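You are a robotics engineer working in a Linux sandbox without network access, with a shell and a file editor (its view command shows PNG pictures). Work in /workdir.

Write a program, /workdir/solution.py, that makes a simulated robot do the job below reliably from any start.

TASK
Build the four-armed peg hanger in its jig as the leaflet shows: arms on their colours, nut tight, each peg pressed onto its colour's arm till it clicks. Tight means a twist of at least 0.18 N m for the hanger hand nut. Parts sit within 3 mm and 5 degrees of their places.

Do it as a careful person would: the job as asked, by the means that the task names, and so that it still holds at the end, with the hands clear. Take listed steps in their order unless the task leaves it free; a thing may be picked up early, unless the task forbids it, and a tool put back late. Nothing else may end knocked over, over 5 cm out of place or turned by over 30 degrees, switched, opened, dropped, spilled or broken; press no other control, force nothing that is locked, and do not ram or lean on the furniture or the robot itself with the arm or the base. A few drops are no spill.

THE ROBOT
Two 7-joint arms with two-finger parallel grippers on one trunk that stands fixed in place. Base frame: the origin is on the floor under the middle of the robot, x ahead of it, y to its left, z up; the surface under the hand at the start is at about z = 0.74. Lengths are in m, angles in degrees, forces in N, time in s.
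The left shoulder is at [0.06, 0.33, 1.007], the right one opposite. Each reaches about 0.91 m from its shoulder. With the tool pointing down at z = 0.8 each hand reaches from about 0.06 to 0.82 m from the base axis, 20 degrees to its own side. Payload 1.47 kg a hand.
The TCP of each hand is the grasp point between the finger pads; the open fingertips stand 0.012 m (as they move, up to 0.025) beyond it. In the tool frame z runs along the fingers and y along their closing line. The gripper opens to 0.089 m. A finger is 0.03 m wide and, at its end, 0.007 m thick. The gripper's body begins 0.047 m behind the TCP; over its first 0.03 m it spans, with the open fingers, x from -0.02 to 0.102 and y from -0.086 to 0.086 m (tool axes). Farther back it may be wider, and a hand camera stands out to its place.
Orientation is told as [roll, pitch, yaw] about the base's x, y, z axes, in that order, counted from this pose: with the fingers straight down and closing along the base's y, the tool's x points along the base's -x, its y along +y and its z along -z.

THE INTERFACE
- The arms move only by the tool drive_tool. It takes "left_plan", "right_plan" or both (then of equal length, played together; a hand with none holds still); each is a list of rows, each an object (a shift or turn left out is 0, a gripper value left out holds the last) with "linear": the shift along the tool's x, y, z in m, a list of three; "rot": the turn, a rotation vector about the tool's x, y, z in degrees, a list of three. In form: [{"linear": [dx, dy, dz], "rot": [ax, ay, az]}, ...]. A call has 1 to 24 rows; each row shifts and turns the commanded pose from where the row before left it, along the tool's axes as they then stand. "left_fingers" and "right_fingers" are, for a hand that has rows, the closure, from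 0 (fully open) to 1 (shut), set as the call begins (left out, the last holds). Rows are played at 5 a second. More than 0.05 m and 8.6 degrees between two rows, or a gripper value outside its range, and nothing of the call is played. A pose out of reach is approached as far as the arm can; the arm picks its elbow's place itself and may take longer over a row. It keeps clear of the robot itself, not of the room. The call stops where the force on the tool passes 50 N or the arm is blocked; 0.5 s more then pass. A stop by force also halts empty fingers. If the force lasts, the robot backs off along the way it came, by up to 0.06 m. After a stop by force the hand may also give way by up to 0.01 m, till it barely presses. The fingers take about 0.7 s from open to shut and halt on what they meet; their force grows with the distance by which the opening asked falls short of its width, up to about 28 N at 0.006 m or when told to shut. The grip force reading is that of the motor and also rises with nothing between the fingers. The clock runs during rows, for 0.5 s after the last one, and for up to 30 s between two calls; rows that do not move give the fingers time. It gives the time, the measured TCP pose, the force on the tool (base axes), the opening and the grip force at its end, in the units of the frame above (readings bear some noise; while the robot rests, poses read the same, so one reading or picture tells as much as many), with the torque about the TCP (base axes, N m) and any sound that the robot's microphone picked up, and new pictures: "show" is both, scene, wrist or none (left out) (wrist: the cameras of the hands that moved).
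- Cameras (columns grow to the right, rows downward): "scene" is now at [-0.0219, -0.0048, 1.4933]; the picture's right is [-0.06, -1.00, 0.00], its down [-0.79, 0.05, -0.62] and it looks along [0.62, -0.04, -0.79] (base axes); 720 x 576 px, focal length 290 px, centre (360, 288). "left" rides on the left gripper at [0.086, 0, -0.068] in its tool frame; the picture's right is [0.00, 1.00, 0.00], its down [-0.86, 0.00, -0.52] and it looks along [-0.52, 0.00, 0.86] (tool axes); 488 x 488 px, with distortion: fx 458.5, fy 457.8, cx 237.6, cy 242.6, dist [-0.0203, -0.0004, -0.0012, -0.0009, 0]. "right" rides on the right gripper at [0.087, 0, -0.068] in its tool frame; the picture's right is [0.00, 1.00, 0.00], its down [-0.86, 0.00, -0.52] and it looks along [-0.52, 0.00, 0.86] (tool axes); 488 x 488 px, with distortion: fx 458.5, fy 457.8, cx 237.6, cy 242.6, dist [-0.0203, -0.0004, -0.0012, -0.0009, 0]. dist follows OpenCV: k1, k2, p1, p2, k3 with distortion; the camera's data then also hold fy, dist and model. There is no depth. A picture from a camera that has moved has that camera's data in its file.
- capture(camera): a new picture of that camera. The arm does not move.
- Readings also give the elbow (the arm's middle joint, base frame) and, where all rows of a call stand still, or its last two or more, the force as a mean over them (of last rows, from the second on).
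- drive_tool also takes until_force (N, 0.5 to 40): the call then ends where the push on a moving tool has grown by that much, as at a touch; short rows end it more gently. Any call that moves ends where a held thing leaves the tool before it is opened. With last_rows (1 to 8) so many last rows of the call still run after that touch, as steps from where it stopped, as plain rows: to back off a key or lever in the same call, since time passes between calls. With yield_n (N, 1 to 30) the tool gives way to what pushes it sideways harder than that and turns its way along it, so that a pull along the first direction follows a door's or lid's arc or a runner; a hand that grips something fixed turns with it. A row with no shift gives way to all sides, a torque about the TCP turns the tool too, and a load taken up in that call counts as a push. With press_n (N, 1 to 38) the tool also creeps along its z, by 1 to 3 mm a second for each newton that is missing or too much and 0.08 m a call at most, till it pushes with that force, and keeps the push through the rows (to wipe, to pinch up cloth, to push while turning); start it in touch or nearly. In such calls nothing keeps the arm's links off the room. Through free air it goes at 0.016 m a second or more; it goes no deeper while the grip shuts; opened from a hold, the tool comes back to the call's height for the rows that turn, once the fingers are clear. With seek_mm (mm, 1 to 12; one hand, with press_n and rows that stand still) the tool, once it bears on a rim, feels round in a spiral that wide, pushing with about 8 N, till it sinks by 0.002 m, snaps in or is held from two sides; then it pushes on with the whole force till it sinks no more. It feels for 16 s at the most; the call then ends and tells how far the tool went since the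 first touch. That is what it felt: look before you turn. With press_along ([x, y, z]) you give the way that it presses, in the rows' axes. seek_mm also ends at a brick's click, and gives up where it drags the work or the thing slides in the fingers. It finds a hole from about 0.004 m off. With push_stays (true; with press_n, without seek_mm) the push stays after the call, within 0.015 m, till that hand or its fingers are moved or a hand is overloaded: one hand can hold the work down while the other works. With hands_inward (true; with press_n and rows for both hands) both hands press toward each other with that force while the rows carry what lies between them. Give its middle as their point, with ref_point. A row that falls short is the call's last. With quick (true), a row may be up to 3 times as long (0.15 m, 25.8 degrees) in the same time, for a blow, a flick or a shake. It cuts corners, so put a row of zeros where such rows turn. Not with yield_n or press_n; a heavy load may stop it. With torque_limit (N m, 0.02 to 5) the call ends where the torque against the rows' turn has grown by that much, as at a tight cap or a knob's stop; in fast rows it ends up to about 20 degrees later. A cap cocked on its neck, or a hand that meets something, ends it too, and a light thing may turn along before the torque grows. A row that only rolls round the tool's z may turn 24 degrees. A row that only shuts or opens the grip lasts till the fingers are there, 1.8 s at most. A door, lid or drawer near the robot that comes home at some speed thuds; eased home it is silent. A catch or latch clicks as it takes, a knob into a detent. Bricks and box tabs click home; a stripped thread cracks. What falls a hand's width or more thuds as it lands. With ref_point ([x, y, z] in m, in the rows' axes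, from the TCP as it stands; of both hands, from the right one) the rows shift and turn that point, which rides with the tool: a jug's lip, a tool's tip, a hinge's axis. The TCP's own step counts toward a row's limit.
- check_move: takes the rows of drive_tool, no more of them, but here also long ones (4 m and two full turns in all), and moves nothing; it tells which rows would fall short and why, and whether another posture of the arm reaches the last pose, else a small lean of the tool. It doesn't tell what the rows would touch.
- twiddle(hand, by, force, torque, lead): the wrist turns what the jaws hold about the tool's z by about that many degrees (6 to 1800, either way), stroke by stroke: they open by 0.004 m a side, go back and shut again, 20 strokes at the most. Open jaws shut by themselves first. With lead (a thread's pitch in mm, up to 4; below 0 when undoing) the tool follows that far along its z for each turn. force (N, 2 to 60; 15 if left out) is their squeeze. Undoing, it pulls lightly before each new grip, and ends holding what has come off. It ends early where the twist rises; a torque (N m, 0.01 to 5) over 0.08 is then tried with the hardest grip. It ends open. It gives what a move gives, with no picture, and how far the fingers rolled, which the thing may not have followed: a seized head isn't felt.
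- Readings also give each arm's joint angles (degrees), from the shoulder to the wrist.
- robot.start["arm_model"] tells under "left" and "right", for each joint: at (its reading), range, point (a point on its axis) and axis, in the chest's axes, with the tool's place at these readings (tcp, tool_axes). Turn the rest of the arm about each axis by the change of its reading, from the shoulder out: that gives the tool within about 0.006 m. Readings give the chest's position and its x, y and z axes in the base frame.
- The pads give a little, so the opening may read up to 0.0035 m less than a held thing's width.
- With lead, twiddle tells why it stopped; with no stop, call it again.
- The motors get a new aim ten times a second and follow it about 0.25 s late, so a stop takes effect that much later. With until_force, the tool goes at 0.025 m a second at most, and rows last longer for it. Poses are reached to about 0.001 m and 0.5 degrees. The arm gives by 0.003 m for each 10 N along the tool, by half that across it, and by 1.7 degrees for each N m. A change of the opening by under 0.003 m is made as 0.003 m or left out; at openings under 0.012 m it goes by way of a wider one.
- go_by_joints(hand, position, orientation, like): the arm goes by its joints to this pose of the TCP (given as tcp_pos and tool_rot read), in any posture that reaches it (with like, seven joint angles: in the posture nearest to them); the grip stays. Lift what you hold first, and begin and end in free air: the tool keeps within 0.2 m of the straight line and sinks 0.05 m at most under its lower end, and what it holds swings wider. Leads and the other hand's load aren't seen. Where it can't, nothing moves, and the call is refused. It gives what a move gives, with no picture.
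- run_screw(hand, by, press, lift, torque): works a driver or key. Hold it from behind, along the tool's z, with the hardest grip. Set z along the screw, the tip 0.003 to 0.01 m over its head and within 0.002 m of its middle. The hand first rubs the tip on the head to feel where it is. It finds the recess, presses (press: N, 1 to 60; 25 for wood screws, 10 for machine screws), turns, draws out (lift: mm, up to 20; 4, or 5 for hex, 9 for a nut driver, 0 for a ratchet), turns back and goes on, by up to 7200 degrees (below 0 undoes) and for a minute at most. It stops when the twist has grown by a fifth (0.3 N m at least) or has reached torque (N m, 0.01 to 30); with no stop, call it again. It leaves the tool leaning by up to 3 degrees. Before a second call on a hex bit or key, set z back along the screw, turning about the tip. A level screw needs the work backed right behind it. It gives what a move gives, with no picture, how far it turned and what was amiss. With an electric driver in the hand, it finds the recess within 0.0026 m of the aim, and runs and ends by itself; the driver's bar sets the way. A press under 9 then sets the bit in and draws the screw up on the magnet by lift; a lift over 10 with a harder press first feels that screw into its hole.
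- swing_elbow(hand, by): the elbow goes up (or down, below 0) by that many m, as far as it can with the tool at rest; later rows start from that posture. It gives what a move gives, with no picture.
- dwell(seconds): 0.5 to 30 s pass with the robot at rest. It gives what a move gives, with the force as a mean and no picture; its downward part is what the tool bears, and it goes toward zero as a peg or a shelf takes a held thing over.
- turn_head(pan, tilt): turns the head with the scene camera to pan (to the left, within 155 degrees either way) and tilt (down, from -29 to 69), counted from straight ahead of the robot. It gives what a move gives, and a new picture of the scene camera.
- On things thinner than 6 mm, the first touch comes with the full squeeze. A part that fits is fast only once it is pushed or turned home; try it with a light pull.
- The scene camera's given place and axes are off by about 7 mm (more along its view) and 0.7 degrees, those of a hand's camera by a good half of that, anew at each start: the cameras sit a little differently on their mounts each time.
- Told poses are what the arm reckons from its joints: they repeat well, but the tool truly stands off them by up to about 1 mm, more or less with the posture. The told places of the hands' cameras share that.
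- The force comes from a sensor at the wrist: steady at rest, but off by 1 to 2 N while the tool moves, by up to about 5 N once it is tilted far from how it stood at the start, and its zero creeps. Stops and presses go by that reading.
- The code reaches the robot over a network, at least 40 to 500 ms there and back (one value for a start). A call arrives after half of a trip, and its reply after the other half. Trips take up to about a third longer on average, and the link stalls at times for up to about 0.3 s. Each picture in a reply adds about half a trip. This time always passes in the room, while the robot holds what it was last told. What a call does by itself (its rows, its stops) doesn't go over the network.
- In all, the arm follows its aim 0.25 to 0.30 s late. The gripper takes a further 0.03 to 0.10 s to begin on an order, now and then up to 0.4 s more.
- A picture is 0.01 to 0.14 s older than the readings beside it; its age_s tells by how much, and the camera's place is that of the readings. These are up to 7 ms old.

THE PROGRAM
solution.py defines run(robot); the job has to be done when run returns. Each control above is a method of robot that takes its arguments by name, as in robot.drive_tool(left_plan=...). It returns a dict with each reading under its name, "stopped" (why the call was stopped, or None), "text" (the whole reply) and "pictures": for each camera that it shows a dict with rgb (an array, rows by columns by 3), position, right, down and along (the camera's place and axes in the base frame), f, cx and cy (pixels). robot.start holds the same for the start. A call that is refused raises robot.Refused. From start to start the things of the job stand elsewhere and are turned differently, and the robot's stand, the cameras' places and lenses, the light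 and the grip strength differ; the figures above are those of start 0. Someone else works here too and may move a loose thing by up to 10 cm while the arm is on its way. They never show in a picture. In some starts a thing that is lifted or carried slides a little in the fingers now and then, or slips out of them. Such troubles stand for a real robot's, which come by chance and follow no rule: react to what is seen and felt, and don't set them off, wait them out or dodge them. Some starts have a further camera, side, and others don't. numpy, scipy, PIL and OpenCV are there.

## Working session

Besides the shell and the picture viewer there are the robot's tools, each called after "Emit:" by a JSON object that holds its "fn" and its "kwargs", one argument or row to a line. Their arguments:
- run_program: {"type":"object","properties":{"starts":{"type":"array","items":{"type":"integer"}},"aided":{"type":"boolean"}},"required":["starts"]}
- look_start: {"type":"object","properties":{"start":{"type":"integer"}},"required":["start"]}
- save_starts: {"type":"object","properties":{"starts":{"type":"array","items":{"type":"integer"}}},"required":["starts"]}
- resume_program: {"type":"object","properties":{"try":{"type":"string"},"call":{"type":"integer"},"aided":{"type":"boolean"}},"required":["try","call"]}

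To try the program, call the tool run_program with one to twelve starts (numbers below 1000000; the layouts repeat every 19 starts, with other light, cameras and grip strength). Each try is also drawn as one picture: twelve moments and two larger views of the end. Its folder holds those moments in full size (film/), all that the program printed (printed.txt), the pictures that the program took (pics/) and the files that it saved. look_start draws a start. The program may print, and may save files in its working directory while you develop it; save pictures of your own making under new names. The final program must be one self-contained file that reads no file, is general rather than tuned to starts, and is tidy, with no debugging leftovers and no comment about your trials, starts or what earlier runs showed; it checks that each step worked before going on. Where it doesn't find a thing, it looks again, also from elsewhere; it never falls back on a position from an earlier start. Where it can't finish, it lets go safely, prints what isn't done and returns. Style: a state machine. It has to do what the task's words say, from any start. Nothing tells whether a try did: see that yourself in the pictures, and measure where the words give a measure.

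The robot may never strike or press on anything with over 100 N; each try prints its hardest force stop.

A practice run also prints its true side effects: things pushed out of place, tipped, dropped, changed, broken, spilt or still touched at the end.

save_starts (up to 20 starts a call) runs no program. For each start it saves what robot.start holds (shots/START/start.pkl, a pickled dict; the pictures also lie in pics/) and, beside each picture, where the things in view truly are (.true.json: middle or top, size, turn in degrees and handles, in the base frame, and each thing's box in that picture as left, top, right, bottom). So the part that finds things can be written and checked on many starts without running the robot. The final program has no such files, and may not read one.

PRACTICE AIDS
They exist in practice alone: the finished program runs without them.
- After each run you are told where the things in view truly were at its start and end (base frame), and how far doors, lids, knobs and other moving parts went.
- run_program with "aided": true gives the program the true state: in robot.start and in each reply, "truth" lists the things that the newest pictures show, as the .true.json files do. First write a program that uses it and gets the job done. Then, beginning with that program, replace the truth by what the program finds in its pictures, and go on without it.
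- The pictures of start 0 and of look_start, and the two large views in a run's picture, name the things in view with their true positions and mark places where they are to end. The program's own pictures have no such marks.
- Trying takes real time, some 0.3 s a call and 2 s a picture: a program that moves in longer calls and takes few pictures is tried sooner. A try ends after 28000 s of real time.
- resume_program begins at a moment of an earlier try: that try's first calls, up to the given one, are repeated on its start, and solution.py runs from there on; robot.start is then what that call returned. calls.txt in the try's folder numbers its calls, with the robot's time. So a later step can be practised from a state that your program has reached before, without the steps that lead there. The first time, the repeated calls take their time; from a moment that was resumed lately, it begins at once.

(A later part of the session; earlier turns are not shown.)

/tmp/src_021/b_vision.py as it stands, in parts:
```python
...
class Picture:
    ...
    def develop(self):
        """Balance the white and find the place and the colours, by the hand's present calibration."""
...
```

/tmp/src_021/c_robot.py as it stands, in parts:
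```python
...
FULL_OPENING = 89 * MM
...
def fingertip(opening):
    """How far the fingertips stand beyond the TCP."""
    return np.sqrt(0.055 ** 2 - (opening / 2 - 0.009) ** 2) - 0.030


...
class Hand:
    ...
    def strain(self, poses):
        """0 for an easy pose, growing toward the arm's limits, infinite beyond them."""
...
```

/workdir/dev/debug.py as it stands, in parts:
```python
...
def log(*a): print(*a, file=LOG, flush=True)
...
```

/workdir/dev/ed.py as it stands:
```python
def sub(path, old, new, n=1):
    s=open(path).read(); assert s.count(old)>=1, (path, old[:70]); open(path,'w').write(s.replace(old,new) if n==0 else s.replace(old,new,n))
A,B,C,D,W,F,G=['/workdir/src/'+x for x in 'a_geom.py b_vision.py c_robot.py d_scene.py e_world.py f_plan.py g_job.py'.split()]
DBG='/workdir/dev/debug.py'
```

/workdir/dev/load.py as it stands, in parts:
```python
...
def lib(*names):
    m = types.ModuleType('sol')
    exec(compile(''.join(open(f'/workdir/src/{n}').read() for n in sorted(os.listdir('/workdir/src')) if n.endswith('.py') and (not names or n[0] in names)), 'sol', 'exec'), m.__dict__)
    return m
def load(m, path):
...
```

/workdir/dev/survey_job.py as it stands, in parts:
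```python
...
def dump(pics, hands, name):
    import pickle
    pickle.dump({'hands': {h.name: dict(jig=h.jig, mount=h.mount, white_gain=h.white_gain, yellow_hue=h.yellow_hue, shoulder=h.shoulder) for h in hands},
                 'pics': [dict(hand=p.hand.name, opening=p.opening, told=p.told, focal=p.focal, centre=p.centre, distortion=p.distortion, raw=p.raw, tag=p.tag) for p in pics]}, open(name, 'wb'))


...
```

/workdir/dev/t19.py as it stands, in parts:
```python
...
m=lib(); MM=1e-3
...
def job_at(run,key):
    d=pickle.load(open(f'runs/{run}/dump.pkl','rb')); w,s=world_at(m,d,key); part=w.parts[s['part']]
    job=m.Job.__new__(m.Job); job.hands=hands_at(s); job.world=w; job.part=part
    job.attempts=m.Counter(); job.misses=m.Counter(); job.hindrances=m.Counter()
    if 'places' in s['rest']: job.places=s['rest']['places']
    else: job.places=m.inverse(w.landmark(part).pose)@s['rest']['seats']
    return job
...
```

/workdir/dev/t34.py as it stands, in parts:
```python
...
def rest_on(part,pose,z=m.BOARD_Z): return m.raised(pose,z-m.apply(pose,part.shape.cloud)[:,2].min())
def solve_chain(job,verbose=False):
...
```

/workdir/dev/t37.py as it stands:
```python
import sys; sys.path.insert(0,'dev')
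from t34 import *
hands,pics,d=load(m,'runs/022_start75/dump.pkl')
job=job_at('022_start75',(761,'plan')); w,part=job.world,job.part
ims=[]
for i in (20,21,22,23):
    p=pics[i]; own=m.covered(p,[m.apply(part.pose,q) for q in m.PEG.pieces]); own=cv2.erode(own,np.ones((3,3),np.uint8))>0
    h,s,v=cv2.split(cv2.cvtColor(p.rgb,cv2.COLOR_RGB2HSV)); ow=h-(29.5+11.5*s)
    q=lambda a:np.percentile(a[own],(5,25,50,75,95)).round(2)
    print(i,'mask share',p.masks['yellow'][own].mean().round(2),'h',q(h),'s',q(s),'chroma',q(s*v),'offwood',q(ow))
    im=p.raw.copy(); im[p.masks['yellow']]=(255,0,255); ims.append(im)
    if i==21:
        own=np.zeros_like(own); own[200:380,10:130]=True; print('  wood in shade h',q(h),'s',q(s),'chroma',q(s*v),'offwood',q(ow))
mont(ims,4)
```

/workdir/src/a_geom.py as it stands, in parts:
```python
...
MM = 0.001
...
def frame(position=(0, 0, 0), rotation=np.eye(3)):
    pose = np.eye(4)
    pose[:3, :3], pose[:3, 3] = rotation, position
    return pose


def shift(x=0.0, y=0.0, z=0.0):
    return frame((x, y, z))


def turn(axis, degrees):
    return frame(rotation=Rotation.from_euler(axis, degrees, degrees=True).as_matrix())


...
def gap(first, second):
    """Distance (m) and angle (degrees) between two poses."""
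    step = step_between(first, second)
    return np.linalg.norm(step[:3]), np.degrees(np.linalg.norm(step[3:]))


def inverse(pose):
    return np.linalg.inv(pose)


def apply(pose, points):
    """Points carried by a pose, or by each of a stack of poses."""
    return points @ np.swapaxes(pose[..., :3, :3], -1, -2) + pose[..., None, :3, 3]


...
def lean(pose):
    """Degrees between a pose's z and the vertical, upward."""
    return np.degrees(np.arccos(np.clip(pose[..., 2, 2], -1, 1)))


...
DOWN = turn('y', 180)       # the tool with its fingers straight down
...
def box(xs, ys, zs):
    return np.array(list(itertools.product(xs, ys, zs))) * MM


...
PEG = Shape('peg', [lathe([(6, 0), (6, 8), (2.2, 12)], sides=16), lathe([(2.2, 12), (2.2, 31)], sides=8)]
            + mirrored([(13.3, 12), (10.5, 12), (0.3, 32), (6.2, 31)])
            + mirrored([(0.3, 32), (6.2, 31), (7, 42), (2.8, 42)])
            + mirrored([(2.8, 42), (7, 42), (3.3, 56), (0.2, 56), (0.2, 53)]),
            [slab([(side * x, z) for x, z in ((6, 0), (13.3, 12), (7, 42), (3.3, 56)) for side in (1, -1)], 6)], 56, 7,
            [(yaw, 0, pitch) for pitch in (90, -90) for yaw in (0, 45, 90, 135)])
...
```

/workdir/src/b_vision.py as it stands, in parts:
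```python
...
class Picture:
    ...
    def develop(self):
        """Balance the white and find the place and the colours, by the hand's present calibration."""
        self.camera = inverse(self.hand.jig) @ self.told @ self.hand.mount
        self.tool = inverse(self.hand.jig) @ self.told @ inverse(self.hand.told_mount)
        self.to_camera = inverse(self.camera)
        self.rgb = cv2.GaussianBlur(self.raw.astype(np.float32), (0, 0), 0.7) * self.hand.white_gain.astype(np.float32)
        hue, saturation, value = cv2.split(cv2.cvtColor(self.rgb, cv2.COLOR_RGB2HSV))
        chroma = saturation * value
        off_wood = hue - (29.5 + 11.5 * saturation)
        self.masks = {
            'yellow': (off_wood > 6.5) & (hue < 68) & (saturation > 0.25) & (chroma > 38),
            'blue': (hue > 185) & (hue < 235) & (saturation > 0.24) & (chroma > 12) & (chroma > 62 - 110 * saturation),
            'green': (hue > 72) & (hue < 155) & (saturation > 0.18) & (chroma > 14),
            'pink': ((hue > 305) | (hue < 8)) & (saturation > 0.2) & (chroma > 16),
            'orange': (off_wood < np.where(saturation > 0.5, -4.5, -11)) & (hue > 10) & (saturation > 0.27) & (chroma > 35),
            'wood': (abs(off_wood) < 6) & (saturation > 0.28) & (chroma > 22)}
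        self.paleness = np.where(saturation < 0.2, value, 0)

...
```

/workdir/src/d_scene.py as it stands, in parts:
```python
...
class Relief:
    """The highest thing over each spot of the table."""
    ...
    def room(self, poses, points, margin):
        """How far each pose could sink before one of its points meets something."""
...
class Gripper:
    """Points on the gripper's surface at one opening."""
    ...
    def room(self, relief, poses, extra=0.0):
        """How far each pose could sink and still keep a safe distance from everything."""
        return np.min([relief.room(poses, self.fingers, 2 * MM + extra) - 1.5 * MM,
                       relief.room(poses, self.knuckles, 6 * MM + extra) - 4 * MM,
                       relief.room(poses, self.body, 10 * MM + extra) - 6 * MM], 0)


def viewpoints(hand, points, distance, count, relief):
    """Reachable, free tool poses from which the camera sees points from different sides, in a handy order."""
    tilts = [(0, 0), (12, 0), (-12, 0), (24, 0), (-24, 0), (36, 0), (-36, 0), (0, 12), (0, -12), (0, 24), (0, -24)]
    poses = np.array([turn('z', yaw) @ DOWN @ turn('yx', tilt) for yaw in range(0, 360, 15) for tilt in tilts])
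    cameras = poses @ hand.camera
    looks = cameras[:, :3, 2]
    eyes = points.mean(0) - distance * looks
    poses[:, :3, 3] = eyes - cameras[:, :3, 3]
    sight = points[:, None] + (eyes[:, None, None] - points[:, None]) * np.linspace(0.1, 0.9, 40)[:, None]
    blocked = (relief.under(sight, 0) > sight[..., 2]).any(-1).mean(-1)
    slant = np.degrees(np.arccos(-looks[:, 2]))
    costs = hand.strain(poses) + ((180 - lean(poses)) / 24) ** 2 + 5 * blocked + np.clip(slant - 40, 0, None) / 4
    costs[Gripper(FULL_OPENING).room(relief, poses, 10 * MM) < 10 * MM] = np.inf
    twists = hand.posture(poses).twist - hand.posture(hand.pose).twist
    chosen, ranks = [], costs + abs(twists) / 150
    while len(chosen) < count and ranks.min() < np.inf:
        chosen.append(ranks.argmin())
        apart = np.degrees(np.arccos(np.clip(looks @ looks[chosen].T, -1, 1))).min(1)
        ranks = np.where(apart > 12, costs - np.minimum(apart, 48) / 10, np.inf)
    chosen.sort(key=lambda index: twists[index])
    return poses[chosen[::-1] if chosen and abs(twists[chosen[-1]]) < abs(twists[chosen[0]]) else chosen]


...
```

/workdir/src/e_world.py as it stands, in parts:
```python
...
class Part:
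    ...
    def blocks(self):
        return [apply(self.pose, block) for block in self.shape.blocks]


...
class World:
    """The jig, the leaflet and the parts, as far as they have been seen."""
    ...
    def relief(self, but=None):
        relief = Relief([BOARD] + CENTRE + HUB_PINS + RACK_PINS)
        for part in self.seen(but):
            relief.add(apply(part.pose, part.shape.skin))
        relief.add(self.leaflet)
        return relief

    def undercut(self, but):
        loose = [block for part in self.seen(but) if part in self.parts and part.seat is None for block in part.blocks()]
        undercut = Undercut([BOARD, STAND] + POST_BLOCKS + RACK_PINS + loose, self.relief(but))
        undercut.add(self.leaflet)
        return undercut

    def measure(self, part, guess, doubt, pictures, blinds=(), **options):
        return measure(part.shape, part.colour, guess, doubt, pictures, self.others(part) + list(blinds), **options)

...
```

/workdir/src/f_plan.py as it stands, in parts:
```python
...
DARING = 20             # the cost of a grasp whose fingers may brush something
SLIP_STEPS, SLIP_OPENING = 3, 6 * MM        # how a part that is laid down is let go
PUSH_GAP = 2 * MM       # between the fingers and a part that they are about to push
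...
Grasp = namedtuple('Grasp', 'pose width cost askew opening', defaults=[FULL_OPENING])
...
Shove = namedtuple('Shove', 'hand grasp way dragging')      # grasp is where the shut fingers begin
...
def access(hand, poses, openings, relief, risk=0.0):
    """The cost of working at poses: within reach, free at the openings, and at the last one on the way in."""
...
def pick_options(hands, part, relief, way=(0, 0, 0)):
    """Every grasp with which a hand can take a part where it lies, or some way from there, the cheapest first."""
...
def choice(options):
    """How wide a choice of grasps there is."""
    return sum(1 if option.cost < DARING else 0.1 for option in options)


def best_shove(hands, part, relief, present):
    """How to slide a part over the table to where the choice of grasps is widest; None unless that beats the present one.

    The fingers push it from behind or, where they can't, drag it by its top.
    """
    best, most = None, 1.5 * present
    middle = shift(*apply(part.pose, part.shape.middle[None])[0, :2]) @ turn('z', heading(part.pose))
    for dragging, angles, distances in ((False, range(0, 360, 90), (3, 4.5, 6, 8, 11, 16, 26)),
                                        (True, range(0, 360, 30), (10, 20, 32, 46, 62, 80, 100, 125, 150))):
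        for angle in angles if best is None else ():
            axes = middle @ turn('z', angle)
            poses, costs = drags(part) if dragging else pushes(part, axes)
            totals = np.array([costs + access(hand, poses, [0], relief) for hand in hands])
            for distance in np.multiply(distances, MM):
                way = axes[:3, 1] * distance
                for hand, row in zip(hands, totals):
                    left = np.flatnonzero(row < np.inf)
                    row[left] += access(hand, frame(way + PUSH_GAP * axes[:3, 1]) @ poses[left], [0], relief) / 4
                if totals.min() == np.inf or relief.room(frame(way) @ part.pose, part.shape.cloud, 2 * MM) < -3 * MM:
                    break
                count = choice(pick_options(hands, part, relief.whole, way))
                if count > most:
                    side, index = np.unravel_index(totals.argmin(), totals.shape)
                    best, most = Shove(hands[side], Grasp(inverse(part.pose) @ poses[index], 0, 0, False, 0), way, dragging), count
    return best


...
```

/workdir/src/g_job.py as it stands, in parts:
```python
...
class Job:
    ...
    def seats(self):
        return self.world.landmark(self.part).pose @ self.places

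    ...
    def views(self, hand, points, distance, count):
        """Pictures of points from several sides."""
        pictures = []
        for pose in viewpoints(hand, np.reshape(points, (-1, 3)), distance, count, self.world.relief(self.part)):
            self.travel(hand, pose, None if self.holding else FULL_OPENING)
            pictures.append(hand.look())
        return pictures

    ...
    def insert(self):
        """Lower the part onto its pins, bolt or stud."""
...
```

```bash
cd /workdir && ls runs | tr '\n' ' '; echo; grep -B4 -H "TROUBLE Dropped" runs/0{0,1}*/log.txt | cut -c1-230 | head -80
```

```text
002_start1 003_start0 004_start0 005_start0 006_start18 007_start10 007_start12 007_start14 007_start16 007_start3 007_start7 008_start1 008_start2 009_start20 009_start21 009_start22 009_start26 009_start28 009_start29 009_start33 009_start37 010_start21 011_start21 012_start21 013_start21 014_start21 015_start39 015_start41 015_start45 015_start47 015_start48 015_start56 016_start45 017_start48 018_start48 019_start50 019_start53 019_start54 019_start64 019_start67 019_start75 020_start75 021_start75 022_start75 
runs/009_start20/log.txt-    #228 t380.9 l 2  [0.6689, 0.2715, 0.786] F [-0.1, 0.0, -0.1] T [0.01, -0.03, 0.0] w 0.0419 0.0 
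runs/009_start20/log.txt-    #229 t382.4 l 2 fingers=1.0 [0.6691, 0.2723, 0.7857] F [0.0, 0.1, 0.0] T [-0.01, -0.03, 0.0] w 0.0262 28.0 
runs/009_start20/log.txt-    #230 t383.8 l 3 l_force=12 [0.6691, 0.2723, 0.7995] F [-0.2, 0.1, -0.7] T [0.0, -0.02, -0.01] w 0.0262 27.7 
runs/009_start20/log.txt-    #231 t385.1 l 2  [0.6693, 0.2721, 0.8201] F [-0.2, 0.1, -0.3] T [0.0, -0.03, 0.01] w 0.0 21.1 stopped in row 2 (left hand): the held thing left the tool; the commanded pose is now the measured one
runs/009_start20/log.txt:TROUBLE Dropped it left the fingers
--
runs/009_start20/log.txt-   measure orange nut pics [69] sup 0.88 n 71 pose [  46.65 -363.63  -52.85   -0.25    0.7     1.58] step [-0.55 -0.15  0.52  0.03 -0.69 -0.  ]
runs/009_start20/log.txt-  grasp right [  0.41  -0.17  27.8  180.     0.06  -0.01] skew 0 w 0.031 cpu 0.1
runs/009_start20/log.txt-STATE deliver #289 orange nut
runs/009_start20/log.txt-    #290 t483.6 r 12  [0.5185, -0.1398, 0.9002] F [0.0, -0.8, -0.2] T [0.1, 0.01, 0.0] w 0.0 20.4 stopped in row 10 (right hand): the held thing left the tool; the commanded pose is now the measured one
runs/009_start20/log.txt:TROUBLE Dropped it left the fingers
--
runs/019_start64/log.txt-   measure pink peg pics [139] sup 0.97 n 39 pose [ -62.48 -243.53  -51.91   -0.35   -0.36    2.86] step [ 0.   -0.06  0.3   0.02  0.78 -0.01]
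runs/019_start64/log.txt-  grasp right [ -0.36  -0.05  56.03 179.99  -0.4   -0.01] askew False w 0.012 0.026 cpu 0.2
runs/019_start64/log.txt-STATE deliver #528 pink peg
runs/019_start64/log.txt-    #529 t1058.3 r 8  [0.45, -0.1561, 0.9098]  F [-0.2, 0.0, -0.4] T [0.05, -0.04, 0.01] w 0.0 22.3 stopped in row 6 (right hand): the held thing left the tool; the commanded pose is now the measured one
runs/019_start64/log.txt:TROUBLE Dropped it left the fingers
--
runs/019_start75/log.txt-   measure yellow arm pics [48] sup 0.94 n 188 pose [ 29.96 211.77 -51.42  -0.    -0.04  90.03] step [-1.2  -0.07  0.33 -0.03 -0.01  0.01]
runs/019_start75/log.txt-  grasp left [ -21.67    0.06   29.31  180.     14.07 -180.  ] askew False w 0.018 0.032 cpu 0.1
runs/019_start75/log.txt-STATE deliver #169 yellow arm
runs/019_start75/log.txt-    #170 t295.8 l 11  [0.7024, 0.0704, 0.9143]  F [0.4, 0.1, 0.0] T [0.04, 0.04, 0.04] w 0.0 22.6 heard: thud | stopped in row 7 (left hand): the held thing left the tool; the commanded pose is now the mea
runs/019_start75/log.txt:TROUBLE Dropped it left the fingers
```

```bash
cd /workdir && cat > dev/t39.py <<'E'
import sys,itertools; sys.path.insert(0,'dev')
from t34 import *
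job=job_at('022_start75',(761,'plan')); w,part=job.world,job.part
rel=w.undercut(part)
points = m.apply(part.pose, part.shape.cloud)
middle = np.r_[points[:, :2].mean(0), points[:, 2].max() + m.PUSH_GAP]
along = np.r_[np.linalg.svd((points - middle)[:, :2], full_matrices=False)[2][0], 0] * part.shape.size
print(middle,along)
poses=[];tags=[]
for way, tilt, spin in itertools.product(range(0, 360, 10), range(15,52,6), range(0, 360, 30)):
    tool = m.turn('ZYZ', (way, tilt, spin)) @ m.DOWN
    tips = m.apply(tool, m.box((-15, 15), (-7, 7), [m.fingertip(0) / MM]))
    lowest = tips[tips[:, 2] < tips[:, 2].min() + MM].mean(0)
    for share in (0, 0.6, -0.6):
        poses.append(m.frame(middle + share * along - lowest) @ tool); tags.append((way,tilt,spin,share))
poses=np.array(poses); tags=np.array(tags)
for h in job.hands:
  for risk in (0,2*MM,4*MM):
    c=m.access(h,poses,[0],rel,risk); print(h.name,risk,np.isfinite(c).sum(),tags[np.isfinite(c)][:8].tolist())
E
python3 dev/t39.py
```

```text
[ 0.06  0.05 -0.07] [ 0.01 -0.03  0.  ]
right 0 0 []
right 0.002 0 []Traceback (most recent call last):
  File "/workdir/dev/t39.py", line 19, in <module>
    c=m.access(h,poses,[0],rel,risk); print(h.name,risk,np.isfinite(c).sum(),tags[np.isfinite(c)][:8].tolist())
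  File "sol", line 1327, in access
  File "sol", line 983, in room
  File "sol", line 953, in room
  File "sol", line 965, in under
  File "sol", line 943, in under
cv2.error: OpenCV(4.12.0) /io/opencv/modules/imgproc/src/filterengine.hpp:367: error: (-215:Assertion failed) anchor.inside(Rect(0, 0, ksize.width, ksize.height)) in function 'normalizeAnchor'
```

```bash
cd /workdir && grep "STATE plan" runs/019_start50/log.txt | tail -14; cat > dev/t40.py <<'E'
import sys; sys.path.insert(0,'dev')
from t34 import *
import re
seed=int(sys.argv[1]); N=int(sys.argv[2]); rng=np.random.default_rng(seed)
runs=['019_start50','019_start53','019_start54','019_start64','019_start67','019_start75']
for i in range(N):
    run=runs[i%6]
    keys=[int(x) for x in re.findall(r'STATE plan #(\d+) \w+ peg',open(f'runs/{run}/log.txt').read())]
    job=job_at(run,(keys[rng.integers(len(keys))],'plan')); w,part=job.world,job.part
    solid=m.Relief([m.BOARD]+m.POST_BLOCKS+[m.STAND]+[b for p in w.pegs if p is not part and p.seat is None for b in p.blocks()])
    a=part.pose[:2,3]; b=job.seats[0][:2,3]
    while True:
        xy=a+(b-a)*rng.uniform(0.2,1)+rng.normal(0,0.025,2)
        if abs(xy[0])>0.135: continue
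        tilt=m.turn('x',90) if rng.random()<0.65 else m.turn('y',95)
        pose=rest_on(part,m.shift(*xy)@m.turn('z',rng.uniform(0,360))@tilt@m.frame(-m.PEG.middle))
        if solid.room(pose,m.PEG.cloud,0)[0]>-1*MM: break
    part.pose=p=pose; t=time.time()
    r=solve_chain(job)
    print(seed,i,round(job.hands[0].jig[0,3],2),sum(q.seat is not None for q in w.pegs),(xy*1e3).round(),'head',round(np.degrees(np.arctan2(p[1,2],p[0,2]))),'flat' if abs(p[2,1])>.9 else 'edge',' '.join(r),round(time.time()-t),flush=True)
E
(OMP_NUM_THREADS=1 timeout 560 python3 dev/t40.py 1 30 > /tmp/a1.txt 2>&1 &); OMP_NUM_THREADS=1 timeout 560 python3 dev/t40.py 2 30 > /tmp/a2.txt 2>&1; sleep 5; cat /tmp/a1.txt /tmp/a2.txt
```

```text
STATE plan #218 white clamp plate
STATE plan #253 orange nut
STATE plan #279 pink peg
STATE plan #307 pink peg
STATE plan #336 pink peg
STATE plan #371 yellow peg
STATE plan #396 yellow peg
STATE plan #427 yellow peg
STATE plan #460 blue peg
STATE plan #491 blue peg
STATE plan #541 blue peg
STATE plan #595 green peg
STATE plan #644 green peg
STATE plan #672 green peg
1 0 0.41 5 [111.  60.] head 62 flat drag80 l50/t40/w14+14 lay0 l0/t0/w12+14 SEAT 5
1 1 0.51 6 [-74. -39.] head 73 flat drag150 l50/t40/w26+14 lay0 l0/t0/w12+14 SEAT 5
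1 2 0.56 11 [-133.   24.] head 101 edge r104/t9/w12+14 lay95 r50/t45/w12+14 lay0 r0/t0/w12+14 SEAT 4
1 3 0.41 1 [  47. -215.] head -165 edge r90/t5/w12+14 lay95 r50/t45/w12+14 lay0 r0/t0/w12+14 SEAT 4
1 4 0.61 11 [-111.  142.] head -170 flat l50/t40/w14+9 lay0 l0/t0/w12+14 SEAT 1
1 5 0.66 3 [55. 34.] head 75 flat NOGRASP 1
1 6 0.41 4 [ -6. 108.] head -148 flat push6 l117/t27/w14+5 lay90 l50/t40/w14+14 lay0 l0/t0/w12+14 SEAT 4
1 7 0.51 0 [  10. -126.] head -155 flat l90/t0/w14+14 lay90 l50/t40/w14+14 lay0 l0/t0/w12+14 SEAT 3
1 8 0.56 0 [ 63. -75.] head 9 flat drag62 l117/t27/w26+14 lay90 l50/t40/w14+14 lay0 l12/t12/w12+14 SEAT 5
1 9 0.41 7 [-59. 185.] head 101 edge l50/t45/w12+14 lay0 l0/t0/w12+14 SEAT 2
1 10 0.61 5 [ 63. -17.] head 84 flat NOGRASP 1
1 11 0.66 2 [  58. -122.] head 88 edge r117/t22/w12+14 lay95 r50/t45/w12+14 lay0 r22/t22/w12+14 SEAT 3
1 12 0.41 8 [-109.  233.] head 62 flat l50/t40/w14+14 lay0 l0/t0/w12+14 SEAT 1
1 13 0.51 9 [ -62. -229.] head -125 edge r104/t9/w12+14 lay95 r50/t45/w12+14 lay0 r0/t0/w12+14 SEAT 5
1 14 0.56 1 [ 57. -87.] head 106 flat drag125 r90/t0/w14+14 lay90 r50/t40/w14+14 lay0 r0/t0/w12+14 SEAT 6
1 15 0.41 4 [-87. 229.] head -64 flat l63/t27/w14+5 lay90 l50/t40/w14+14 lay0 l0/t0/w12+14 SEAT 3
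1 16 0.61 10 [ -67. -110.] head 62 flat drag80 r90/t0/w14+14 lay90 r50/t40/w14+14 lay0 r0/t0/w12+14 SEAT 7
1 17 0.66 3 [-43. -73.] head -100 flat drag150 r90/t0/w14+14 lay90 r50/t40/w14+14 lay0 r30/t30/w12+14 SEAT 5
1 18 0.41 10 [-124. -174.] head -42 flat r50/t40/w14+14 lay0 r0/t0/w12+14 SEAT 1
1 19 0.51 9 [ -43. -161.] head -171 edge r104/t9/w12+14 lay95 r50/t45/w12+14 lay0 r0/t0/w12+14 SEAT 4
1 20 0.56 10 [ -60. -101.] head 45 edge drag150 r50/t45/w12+14 lay0 r0/t0/w12+14 SEAT 6
1 21 0.41 1 [  28. -125.] head -147 flat l90/t0/w14+14 lay90 l50/t40/w14+14 lay0 l0/t0/w12+14 SEAT 3
1 22 0.61 7 [-53. 177.] head -87 edge l104/t9/w12+14 lay95 l50/t45/w12+14 lay0 l0/t0/w12+14 SEAT 4
1 23 0.66 4 [-24. 161.] head 91 flat l90/t0/w14+14 lay90 l50/t40/w14+14 lay0 l30/t30/w12+14 SEAT 3
1 24 0.41 0 [ -7. 102.] head -90 flat r90/t0/w26+14 lay90 r50/t40/w14+14 lay0 r0/t0/w12+14 SEAT 3
1 25 0.51 0 [   7. -193.] head -133 edge r90/t5/w12+14 lay95 r50/t45/w12+14 lay0 r0/t0/w12+14 SEAT 4
1 26 0.56 5 [52. 85.] head 82 flat drag150 l50/t40/w14+14 lay0 l0/t0/w12+14 SEAT 5
1 27 0.41 3 [ 62. 181.] head 14 flat l50/t40/w14+14 lay0 l0/t0/w12+14 SEAT 2
1 28 0.61 4 [-11. 137.] head 153 flat r90/t0/w26+14 lay90 r50/t40/w14+14 lay0 r12/t12/w12+14 SEAT 3
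1 29 0.66 9 [ -67. -142.] head 94 flat r104/t14/w26+14 lay90 r50/t40/w14+14 lay0 r0/t0/w12+14 SEAT 3
2 0 0.41 10 [-112. -233.] head 172 flat r104/t14/w26+14 lay90 r50/t40/w14+14 lay0 r0/t0/w12+14 SEAT 3
2 1 0.51 3 [ -3. 221.] head -158 edge l90/t5/w12+14 lay95 l50/t45/w12+14 lay0 l0/t0/w12+14 SEAT 4
2 2 0.56 3 [-19. 176.] head -102 flat l90/t0/w14+14 lay90 l50/t40/w14+14 lay0 l0/t0/w12+14 SEAT 3
2 3 0.41 1 [  48. -144.] head 94 flat r104/t14/w26+14 lay90 r50/t40/w14+14 lay0 r0/t0/w12+14 SEAT 3
2 4 0.61 8 [-133.  166.] head 160 flat push5 drag150 r42/t48/w14+14 lay0 r0/t0/w12+14 SEAT 6
2 5 0.66 10 [-57. -78.] head 56 flat drag150 r90/t0/w14+14 lay90 r50/t40/w14+14 lay0 r0/t0/w12+14 SEAT 6
2 6 0.41 7 [-116.  211.] head 164 edge l130/t35/w12+5 lay95 l50/t45/w12+14 lay0 l0/t0/w12+14 SEAT 4
2 7 0.51 6 [-60. -11.] head -25 flat drag150 l90/t0/w14+14 lay90 l50/t40/w14+14 lay0 l0/t0/w12+14 SEAT 8
2 8 0.56 9 [ -62. -213.] head 72 flat r76/t14/w26+14 lay90 r50/t40/w14+14 lay0 r0/t0/w12+14 SEAT 3
2 9 0.41 6 [-44. -30.] head 82 edge NOGRASP 2
2 10 0.61 1 [  19. -167.] head -78 edge r50/t45/w12+14 lay0 r0/t0/w12+14 SEAT 2
2 11 0.66 7 [-38. 182.] head -72 flat l90/t0/w14+14 lay90 l50/t40/w14+14 lay0 l0/t0/w12+14 SEAT 3
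2 12 0.41 8 [-119.  208.] head -14 flat drag20 r50/t40/w14+5 lay0 r0/t0/w12+14 SEAT 4
2 13 0.51 4 [-30. 114.] head -123 flat l104/t14/w26+14 lay90 l50/t40/w14+14 lay0 l0/t0/w12+14 SEAT 3
2 14 0.56 5 [  -3. -104.] head 23 edge drag150 r90/t5/w12+14 lay95 r50/t45/w12+14 lay0 r12/t12/w12+14 SEAT 9
2 15 0.41 11 [-92.  59.] head -48 edge drag150 l90/t5/w12+14 lay95 l50/t45/w12+14 lay0 l0/t0/w12+14 SEAT 9
2 16 0.61 2 [-45. 156.] head 2 flat l90/t0/w14+14 lay90 l50/t40/w14+14 lay0 r12/t12/w12+14 SEAT 3
2 17 0.66 9 [ -56. -130.] head -63 edge r50/t45/w12+14 lay0 r0/t0/w12+14 SEAT 1
2 18 0.41 9 [ -67. -128.] head -102 flat drag62 r50/t40/w14+14 lay0 r0/t0/w12+14 SEAT 7
2 19 0.51 6 [ -62. -112.] head 69 edge r130/t35/w12+14 lay95 r50/t45/w12+14 lay0 r0/t0/w12+14 SEAT 3
2 20 0.56 5 [ 30. -58.] head -118 edge drag150 r50/t45/w12+14 lay0 r12/t12/w12+14 SEAT 4
2 21 0.41 6 [ -54. -108.] head 42 edge drag100 r90/t5/w12+14 lay95 r50/t45/w12+14 lay0 r0/t0/w12+14 SEAT 10
2 22 0.61 1 [  68. -142.] head 96 edge r104/t9/w12+14 lay95 r50/t45/w12+14 lay0 r0/t0/w12+14 SEAT 3
2 23 0.66 11 [-132.  -67.] head -98 edge push3 r117/t22/w12+14 lay95 r50/t45/w12+14 lay0 r0/t0/w12+14 SEAT 4
2 24 0.41 6 [ -43. -137.] head 178 flat l90/t0/w26+14 lay90 l50/t40/w14+14 lay0 l0/t0/w12+14 SEAT 3
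2 25 0.51 10 [-128. -191.] head -129 flat r90/t0/w26+14 lay90 r50/t40/w14+14 lay0 r0/t0/w12+14 SEAT 3
2 26 0.56 10 [ -73. -171.] head 12 flat push11 r76/t14/w14+9 lay90 r50/t40/w14+14 lay0 r0/t0/w12+14 SEAT 4
2 27 0.41 2 [  55. -120.] head 95 edge r117/t22/w12+14 lay95 l50/t45/w12+14 lay0 l0/t0/w12+14 SEAT 4
2 28 0.61 1 [ 80. -91.] head 66 flat drag20 r104/t14/w26+14 lay90 r50/t40/w14+14 lay0 r0/t0/w12+14 SEAT 4
2 29 0.66 0 [  49. -145.] head 88 edge r104/t9/w12+14 lay95 r50/t45/w12+14 lay0 r12/t12/w12+14 SEAT 3
```

```bash
cd /workdir && cat > dev/t41.py <<'E'
import sys; sys.path.insert(0,'dev')
from t34 import *
bins=np.arange(-4,16.1,1)
print(' '*22,' '.join(f'{b:5.0f}' for b in bins[:-1]))
for run in sys.argv[1:]:
    hands,pics,d=load(m,f'runs/{run}/dump.pkl')
    for lo,hi in ((.6,.72),(.72,.85),(.85,1.01)):
        H=np.zeros(len(bins)-1)
        for p in pics[::3]:
            h,s,v=cv2.split(cv2.cvtColor(p.rgb,cv2.COLOR_RGB2HSV)); ow=h-(29.5+11.5*s)
            k=(s>lo)&(s<=hi)&(s*v>38)&(h<68)
            H+=np.histogram(ow[k],bins)[0]
        print(f'{run:12s} {lo:.2f}-{hi:.2f}',' '.join(f'{int(x/100):5d}' for x in H))
    del pics,d
E
python3 dev/t41.py 019_start50 019_start53 019_start54 019_start64 019_start67 019_start75 015_start39 015_start41 015_start47 015_start56
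```

```text
                          -4    -3    -2    -1     0     1     2     3     4     5     6     7     8     9    10    11    12    13    14    15
019_start50  0.60-0.72    35    93   823  2364  1095   263    58     5     5    10    22    27    58    23     9    15    33    21     2     0
019_start50  0.72-0.85    38   252  1087  1195   435   118    29    14    21    30    26    46    63    34    44    75    26     1     0     0
019_start50  0.85-1.01   120   306   649   222    48    24    23    30    38    64   172   385   304   153   320   486    18     1     1     0
019_start53  0.60-0.72   163    70   296  1235  1296   367   157    93    52    20    18    27    32    18    17    34    24     7     1     0
019_start53  0.72-0.85    40    44   186   873   720   188    75    40    39    25    31    43    34    28    37    50    23     2     0     0
019_start53  0.85-1.01    38    73   178   259   126    46    26    26    30    41    66   106   269   293   284   194    11     0     0     0
019_start54  0.60-0.72   142    90   292   554   397   188    68    15     5     8    17    24    32    32    14    30    41    16     5     1
019_start54  0.72-0.85    34    83   270   350   151    47    14     5     6    20    31    30    29    32    72   137    53     9     1     0
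019_start54  0.85-1.01    62    99   168   107    30    21    16    21    31    34    40    92   288   335   417   480    28     1     0     0
019_start64  0.60-0.72    22   143  1434  1646   670   320   153   118    75    27    21    33    70    39    17    81    83    15     5     0
019_start64  0.72-0.85    53   357  1372  1206   428   194   111    72    60    59    39    49    73    57    51   170    43     6     0     0
019_start64  0.85-1.01   173   551  1136   692   317   170    85    80    79    65    94   179   265   204   179   252    17     1     1     1
019_start67  0.60-0.72    63    49   185   938   871   341   228   100    25    12    14    28    63   130    23    22    61   122    16     2
019_start67  0.72-0.85    93    48   255  1130   455   140    80    40    13    21    41    69    45    36    47   128   167    46    10     1
019_start67  0.85-1.01   103    82   247   320    66    26    25    36    59    72    58   113   294   504   638   302   121     5     1     0
019_start75  0.60-0.72    63   140   522  1807  1051   276    47    12     9    14    29    31    71    57    43    43    53    23     7     2
019_start75  0.72-0.85    92   215   929  1284   304    97    17     7    11    29    42    47    57    59    78   167    64    12     2     0
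019_start75  0.85-1.01   265   239   367   153    28    16    16    25    42    81   173   697   574   414   579   922    50    17     5     0
015_start39  0.60-0.72    41    84   149   504   631   441   204   111    38    15    13    15    11    15    34    31    29     9     4     3
015_start39  0.72-0.85    12    24   136   376   403   246   107    46    19    19    25    25    27    30    43    75    33    13     9     4
015_start39  0.85-1.01    77    81   207   275   135    37    15    20    30    52    69   128   274   233   209   288    76    31     0     0
015_start41  0.60-0.72    75   266  1073   929   408   135    45    12     6     4     4    10    17    28    19    17    56    28     4     1
015_start41  0.72-0.85    52   357   589   334   110    27     8     3     4     6    16    22    36    38    42    82   161    12     2     0
015_start41  0.85-1.01   137   229   108    14     6     8     8    14    27    47    64   125   215   489   425   407   105     5     0     0
015_start47  0.60-0.72    39    27   379  1427   703   254    80    11     3     3    11    16    26    23    13    26    30     4     0     0
015_start47  0.72-0.85    23    92   403   672   287   109    25     6     6    16    26    21    50    46    70    73    12     1     0     0
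015_start47  0.85-1.01    76   185   250   121    34    13    13    16    24    34    61   164   371   367   477   192     2     0     0     0
015_start56  0.60-0.72   144   479  1366   972   440   152    53    26    17    27    54    91   164   124    51   116    60    12     3     0
015_start56  0.72-0.85   137   366   724   354   110    32    13    16    34    59    67    58    65    64   121   422    39     6     0     0
015_start56  0.85-1.01   139   191   134    46    25    33    52    80    97   111   206   408   330   247   240   177    22     0     0     0
```

```bash
cd /workdir && cp -r src /tmp/src_022 && cat dev/t33.py && python3 - <<'E'
import sys; sys.path.insert(0,'/workdir/dev')
from ed import *
sub(B,"""            'yellow': (off_wood > 6.5) & (hue < 68) & (saturation > 0.25) & (chroma > 38),""",
"""            'yellow': (off_wood > np.interp(saturation, (0.65, 0.9), (6.5, 4))) & (hue < 68) & (saturation > 0.25) & (chroma > 38),""")
sub(F,"""                count = choice(pick_options(hands, part, relief.whole, way))
                if count > most:
                    side, index = np.unravel_index(totals.argmin(), totals.shape)
                    best, most = Shove(hands[side], Grasp(inverse(part.pose) @ poses[index], 0, 0, False, 0), way, dragging), count
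""","""                merit = choice(pick_options(hands, part, relief.whole, way)) * (1 - 2 * distance)
                if merit > most:
                    side, index = np.unravel_index(totals.argmin(), totals.shape)
                    best, most = Shove(hands[side], Grasp(inverse(part.pose) @ poses[index], 0, 0, False, 0), way, dragging), merit
""")
sub(F,'''    """How wide a choice of grasps there is."""
    return sum(1 if option.cost < DARING else 0.1 for option in options)''','''    """How wide a choice of grasps there is, up to an ample one."""
    return min(AMPLE, sum(1 if option.cost < DARING else 0.1 for option in options))''')
sub(F,"""SLIP_STEPS, SLIP_OPENING =""","""AMPLE = 20              # so many grasps to choose from are enough
SLIP_STEPS, SLIP_OPENING =""")
sub(D,'''    """Reachable, free tool poses from which the camera sees points from different sides, in a handy order."""
''','''    """Reachable, free tool poses from which the camera sees points from different sides, in a handy order.

    Where the gripper has no room at the distance asked for, it stands farther back.
    """
''')
sub(D,"""    poses = np.array([turn('z', yaw) @ DOWN @ turn('yx', tilt) for yaw in range(0, 360, 15) for tilt in tilts])
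    cameras = poses @ hand.camera
    looks = cameras[:, :3, 2]
    eyes = points.mean(0) - distance * looks
""","""    poses = np.array([turn('z', yaw) @ DOWN @ turn('yx', tilt) for yaw in range(0, 360, 15) for tilt in tilts] * 3)
    farther = np.repeat((0, 0.05, 0.1), len(poses) // 3)
    cameras = poses @ hand.camera
    looks = cameras[:, :3, 2]
    eyes = points.mean(0) - (distance + farther[:, None]) * looks
""")
sub(D,"""    costs = hand.strain(poses) + ((180 - lean(poses)) / 24) ** 2 + 5 * blocked + np.clip(slant - 40, 0, None) / 4
    costs[Gripper(FULL_OPENING).room(relief, poses, 10 * MM) < 10 * MM] = np.inf
""","""    costs = hand.strain(poses) + ((180 - lean(poses)) / 24) ** 2 + 5 * blocked + np.clip(slant - 40, 0, None) / 4 + 60 * farther
    costs[Gripper(FULL_OPENING).room(relief.whole, poses, 10 * MM) < 10 * MM] = np.inf
""")
sub(G,"distance, count, self.world.relief(self.part)):","distance, count, self.world.undercut(self.part)):")
E
python3 dev/t37.py; timeout 500 python3 dev/t33.py 019_start50 019_start64 019_start75 2>&1 | tail -30
```

```text
import sys,time; sys.path.insert(0,'dev')
from load import *
m=lib(); MM=1e-3
for run in sys.argv[1:]:
    hands,pics,d=load(m,f'runs/{run}/dump.pkl'); n=0; t=time.time()
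    snaps=sorted(d['snaps'])
    for q in d['measures']:
        if q['part']<0: continue
        w=m.World()
        for p,pose in zip(w.parts,q['poses']): p.pose=pose
        ps=[pics[i] for i in q['pics']]
        # jig as at that time
        for p in ps:
            call=d['pics'][pics.index(p)]['call']; ks=[k for k in snaps if k[0]<=call]
            if ks and p.tag not in('survey','find_jig'):
                s=pickle.loads(d['snaps'][ks[-1]]); p.hand.jig=s['hands'][p.hand.name]['jig']; p.develop()
        if ps[0].tag in('survey','realign'): continue
        f=w.measure(w.parts[q['part']],q['guess'],q['doubt'],ps,**q['o']); g=m.gap(f.pose,q['fit'][0]); n+=1
        if g[0]>0.3*MM or abs(f.support-q['fit'][1])>0.12: print(run,w.parts[q['part']],ps[0].tag,q['pics'],'old',round(q['fit'][1],2),q['fit'][2],'new',round(f.support,2),f.count,round(g[0]*1e3,1),round(g[1],1),six(f.pose))
    print(run,n,round(time.time()-t))
20 mask share 0.84 h [42.57 45.41 46.23 46.86 48.07] s [0.79 0.88 0.91 0.95 1.  ] chroma [ 52.71  76.24 111.43 130.95 147.39] offwood [1.67 5.28 6.49 7.09 8.54]
21 mask share 0.74 h [41.48 43.65 45.67 47.33 48.71] s [0.63 0.73 0.88 0.98 1.  ] chroma [ 34.31  59.82  95.72 118.25 160.2 ] offwood [0.94 5.7  6.69 7.81 8.59]
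  wood in shade h [37.61 38.33 38.79 39.21 40.04] s [0.66 0.7  0.74 0.79 0.85] chroma [30.49 48.72 53.32 56.83 62.93] offwood [-1.09  0.18  0.83  1.37  2.24]
22 mask share 0.86 h [43.11 44.62 45.61 47.28 49.05] s [0.7  0.79 0.92 0.98 1.  ] chroma [ 44.14  79.96 114.17 144.4  173.42] offwood [2.69 5.39 6.52 7.55 8.68]
23 mask share 0.97 h [45.16 46.86 47.57 49.23 50.01] s [0.81 0.87 0.91 0.96 0.99] chroma [ 89.65 147.05 165.01 181.5  188.75] offwood [ 4.79  6.48  7.55  9.74 10.36]
019_start50 white clamp plate deliver [69] old 1.0 39 new 0.56 40 0.0 0.0 [  0.51  -0.12   9.99  -0.     0.   120.17]
019_start50 128 5
019_start64 white clamp plate deliver [133] old 0.91 39 new 0.53 41 0.1 0.1 [   0.18   -0.3     9.98    0.      0.   -149.54]
019_start64 yellow peg deliver [160] old 0.8 41 new 0.82 41 0.3 0.6 [ 90.04 128.51  25.37  -0.01  -2.66  46.82]
019_start64 144 6
019_start75 yellow arm set_down [43] old 0.93 94 new 0.94 94 2.1 0.4 [ 30.08 208.87 -63.77   0.07   0.01  89.96]
019_start75 white clamp plate deliver [90] old 1.0 41 new 0.56 41 0.0 0.0 [-0.11  0.39 10.01  0.   -0.   60.09]
019_start75 yellow peg deliver [110] old 0.17 7 new 0.71 29 0.6 0.0 [ 95.19 125.25  25.64   0.26  -0.29  44.05]
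019_start75 yellow peg deliver [110] old 0.41 17 new 1.0 52 1.2 1.7 [ 95.06 125.09  27.03   0.26   0.9   44.09]
019_start75 yellow peg deliver [114] old 0.41 17 new 0.88 43 1.7 2.5 [ 95.32 127.49  25.8    0.09   0.04  44.21]
019_start75 yellow peg deliver [115] old 0.39 16 new 0.94 46 1.5 2.7 [ 94.84 127.17  25.37  -0.08   0.25  44.24]
019_start75 yellow peg deliver [116] old 0.39 16 new 0.92 46 1.3 2.6 [ 94.97 127.27  25.3   -0.11  -0.07  44.17]
019_start75 yellow peg set_down [117] old 0.39 16 new 0.88 45 1.1 2.4 [ 91.73 271.34 -64.92  -0.05   0.09  60.14]
019_start75 yellow peg pick [122] old 0.55 17 new 0.84 26 0.1 0.1 [  92.34  272.42  -51.26   -0.03    0.2  -120.56]
019_start75 yellow peg pick [122] old 0.65 20 new 0.84 26 1.6 3.7 [  92.39  272.5   -51.31   -0.03    0.38 -120.57]
019_start75 yellow peg deliver [123] old 0.55 17 new 0.87 27 0.0 0.1 [  93.08  125.26   25.39   -0.16   -0.12 -135.59]
019_start75 yellow peg deliver [123] old 0.6 18 new 0.87 27 1.0 2.3 [  93.12  125.3    25.44   -0.16   -0.03 -135.6 ]
019_start75 yellow peg deliver [126] old 0.68 50 new 0.38 29 0.2 0.1 [  67.31   97.     24.91    0.15    0.36 -137.4 ]
019_start75 yellow arm deliver [126] old 0.98 117 new 0.91 120 0.3 0.0 [62.91 63.13 -0.05 -0.01  0.03 44.64]
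019_start75 176 7
```

```bash
cd /workdir && cat > dev/t42.py <<'E'
import sys,time; sys.path.insert(0,'dev')
from load import *
def lib_at(path):
    m=types.ModuleType('sol'); exec(compile(''.join(open(f'{path}/{n}').read() for n in sorted(os.listdir(path)) if n.endswith('.py')),'sol','exec'),m.__dict__); return m
libs=[lib_at(sys.argv[1]),lib_at('/workdir/src')]; MM=1e-3
for run in sys.argv[2:]:
    res=[]
    for m in libs:
        hands,pics,d=load(m,f'runs/{run}/dump.pkl'); snaps=sorted(d['snaps']); out=[]
        for q in d['measures']:
            if q['part']<0: continue
            w=m.World()
            if w.parts[q['part']].colour!='yellow': continue
            for p,pose in zip(w.parts,q['poses']): p.pose=pose
            ps=[pics[i] for i in q['pics']]
            for p in ps:
                call=d['pics'][pics.index(p)]['call']; ks=[k for k in snaps if k[0]<=call]
                if ks and p.tag not in('survey','find_jig'):
                    s=pickle.loads(d['snaps'][ks[-1]]); p.hand.jig=s['hands'][p.hand.name]['jig']; p.develop()
            f=w.measure(w.parts[q['part']],q['guess'],q['doubt'],ps,**q['o']); out.append((str(w.parts[q['part']]),ps[0].tag,q['pics'],f))
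        res.append(out); del pics,d
    for a,b in zip(*res):
        g=m.gap(a[3].pose,b[3].pose)
        if g[0]>0.3*MM or abs(a[3].support-b[3].support)>0.1: print(' ',*a[:3],'old',round(a[3].support,2),a[3].count,'new',round(b[3].support,2),b[3].count,round(g[0]*1e3,1),round(g[1],1))
    print(run,len(res[0]),'mean support',[np.mean([x[3].support for x in r]).round(3) for r in res])
E
timeout 560 python3 dev/t42.py /tmp/src_022 019_start50 019_start53 019_start54 019_start64 019_start67 019_start75 015_start39 015_start41 015_start47 015_start56
```

```text
019_start50 35 mean support [np.float64(0.924), np.float64(0.935)]
  yellow peg deliver [76] old 0.84 31 new 0.74 28 0.2 0.4
019_start53 26 mean support [np.float64(0.905), np.float64(0.905)]
019_start54 29 mean support [np.float64(0.911), np.float64(0.91)]
  yellow peg deliver [160] old 0.8 41 new 0.82 41 0.3 0.6
019_start64 30 mean support [np.float64(0.915), np.float64(0.927)]
  yellow arm set_down [62] old 0.93 62 new 0.93 63 0.7 0.6
  yellow peg deliver [113] old 0.67 37 new 0.69 37 0.8 1.3
019_start67 54 mean support [np.float64(0.921), np.float64(0.922)]
  yellow arm set_down [43] old 0.93 94 new 0.94 94 2.1 0.4
  yellow peg deliver [110] old 0.17 7 new 0.71 29 0.6 0.0
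  yellow peg deliver [110] old 0.41 17 new 1.0 52 1.2 1.7
  yellow peg deliver [114] old 0.41 17 new 0.88 43 1.7 2.5
  yellow peg deliver [115] old 0.39 16 new 0.94 46 1.5 2.7
  yellow peg deliver [116] old 0.39 16 new 0.92 46 1.3 2.6
  yellow peg set_down [117] old 0.39 16 new 0.88 45 1.1 2.4
  yellow peg pick [122] old 0.55 17 new 0.84 26 0.1 0.1
  yellow peg pick [122] old 0.65 20 new 0.84 26 1.6 3.7
  yellow peg deliver [123] old 0.55 17 new 0.87 27 0.0 0.1
  yellow peg deliver [123] old 0.6 18 new 0.87 27 1.0 2.3
  yellow peg deliver [126] old 0.68 50 new 0.38 29 0.2 0.1
  yellow arm deliver [126] old 0.92 122 new 0.91 120 0.3 0.0
019_start75 69 mean support [np.float64(0.802), np.float64(0.858)]
015_start39 27 mean support [np.float64(0.939), np.float64(0.939)]
015_start41 33 mean support [np.float64(0.879), np.float64(0.89)]
015_start47 32 mean support [np.float64(0.914), np.float64(0.913)]
  yellow peg deliver [97] old 0.77 47 new 0.75 48 0.4 0.5
  yellow peg pick [102] old 0.74 43 new 0.92 56 0.6 0.7
  yellow peg set_down [103] old 0.84 53 new 0.88 52 3.1 5.2
015_start56 41 mean support [np.float64(0.871), np.float64(0.884)]
```

```bash
cd /workdir && cat > dev/t43.py <<'E'
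import re,sys,collections,numpy as np
for run in sys.argv[1:]:
    best=collections.OrderedDict(); state=None
    for l in open(f'runs/{run}/log.txt'):
        if l.startswith('STATE'): state=l.split()[1]
        k=re.match(r'\s+measure (\w+) (peg|arm|nut|clamp plate) pics (\[[^]]*\]) sup ([\d.]+) n (\d+)',l)
        if k and state not in('survey','realign'):
            key=(k[1],k[2],k[3],state); best[key]=max(best.get(key,(0,0)),(float(k[4]),int(k[5])))
    print(run,[(k,v) for k,v in best.items() if v[0]<0.7 or v[1]<24])
E
python3 dev/t43.py 019_start50 019_start53 019_start54 019_start64 019_start67 019_start75 015_start39 015_start41 015_start47 015_start56 020_start75
```

```text
019_start50 []
019_start53 [(('white', 'clamp plate', '[63]', 'deliver'), (0.68, 27)), (('pink', 'peg', '[73]', 'deliver'), (0.64, 29))]
019_start54 []
019_start64 [(('orange', 'nut', '[133]', 'deliver'), (0.59, 48))]
019_start67 []
019_start75 [(('white', 'clamp plate', '[82]', 'pick'), (0.56, 110)), (('yellow', 'peg', '[110]', 'deliver'), (0.41, 17)), (('yellow', 'arm', '[110]', 'deliver'), (1.0, 6)), (('yellow', 'peg', '[114]', 'deliver'), (0.41, 17)), (('yellow', 'arm', '[114]', 'deliver'), (1.0, 11)), (('yellow', 'peg', '[115]', 'deliver'), (0.39, 16)), (('yellow', 'arm', '[115]', 'deliver'), (1.0, 19)), (('yellow', 'peg', '[116]', 'deliver'), (0.39, 16)), (('yellow', 'peg', '[117]', 'set_down'), (0.39, 16)), (('yellow', 'peg', '[122]', 'pick'), (0.65, 20)), (('yellow', 'peg', '[123]', 'deliver'), (0.6, 18))]
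015_start39 []
015_start41 []
015_start47 []
015_start56 [(('white', 'clamp plate', '[71]', 'pick'), (0.57, 104)), (('orange', 'nut', '[79]', 'pick'), (0.6, 54)), (('yellow', 'peg', '[93]', 'deliver'), (0.68, 40))]
020_start75 [(('yellow', 'arm', '[2]', 'deliver'), (0.43, 61)), (('yellow', 'arm', '[7]', 'deliver'), (0.4, 57))]
```

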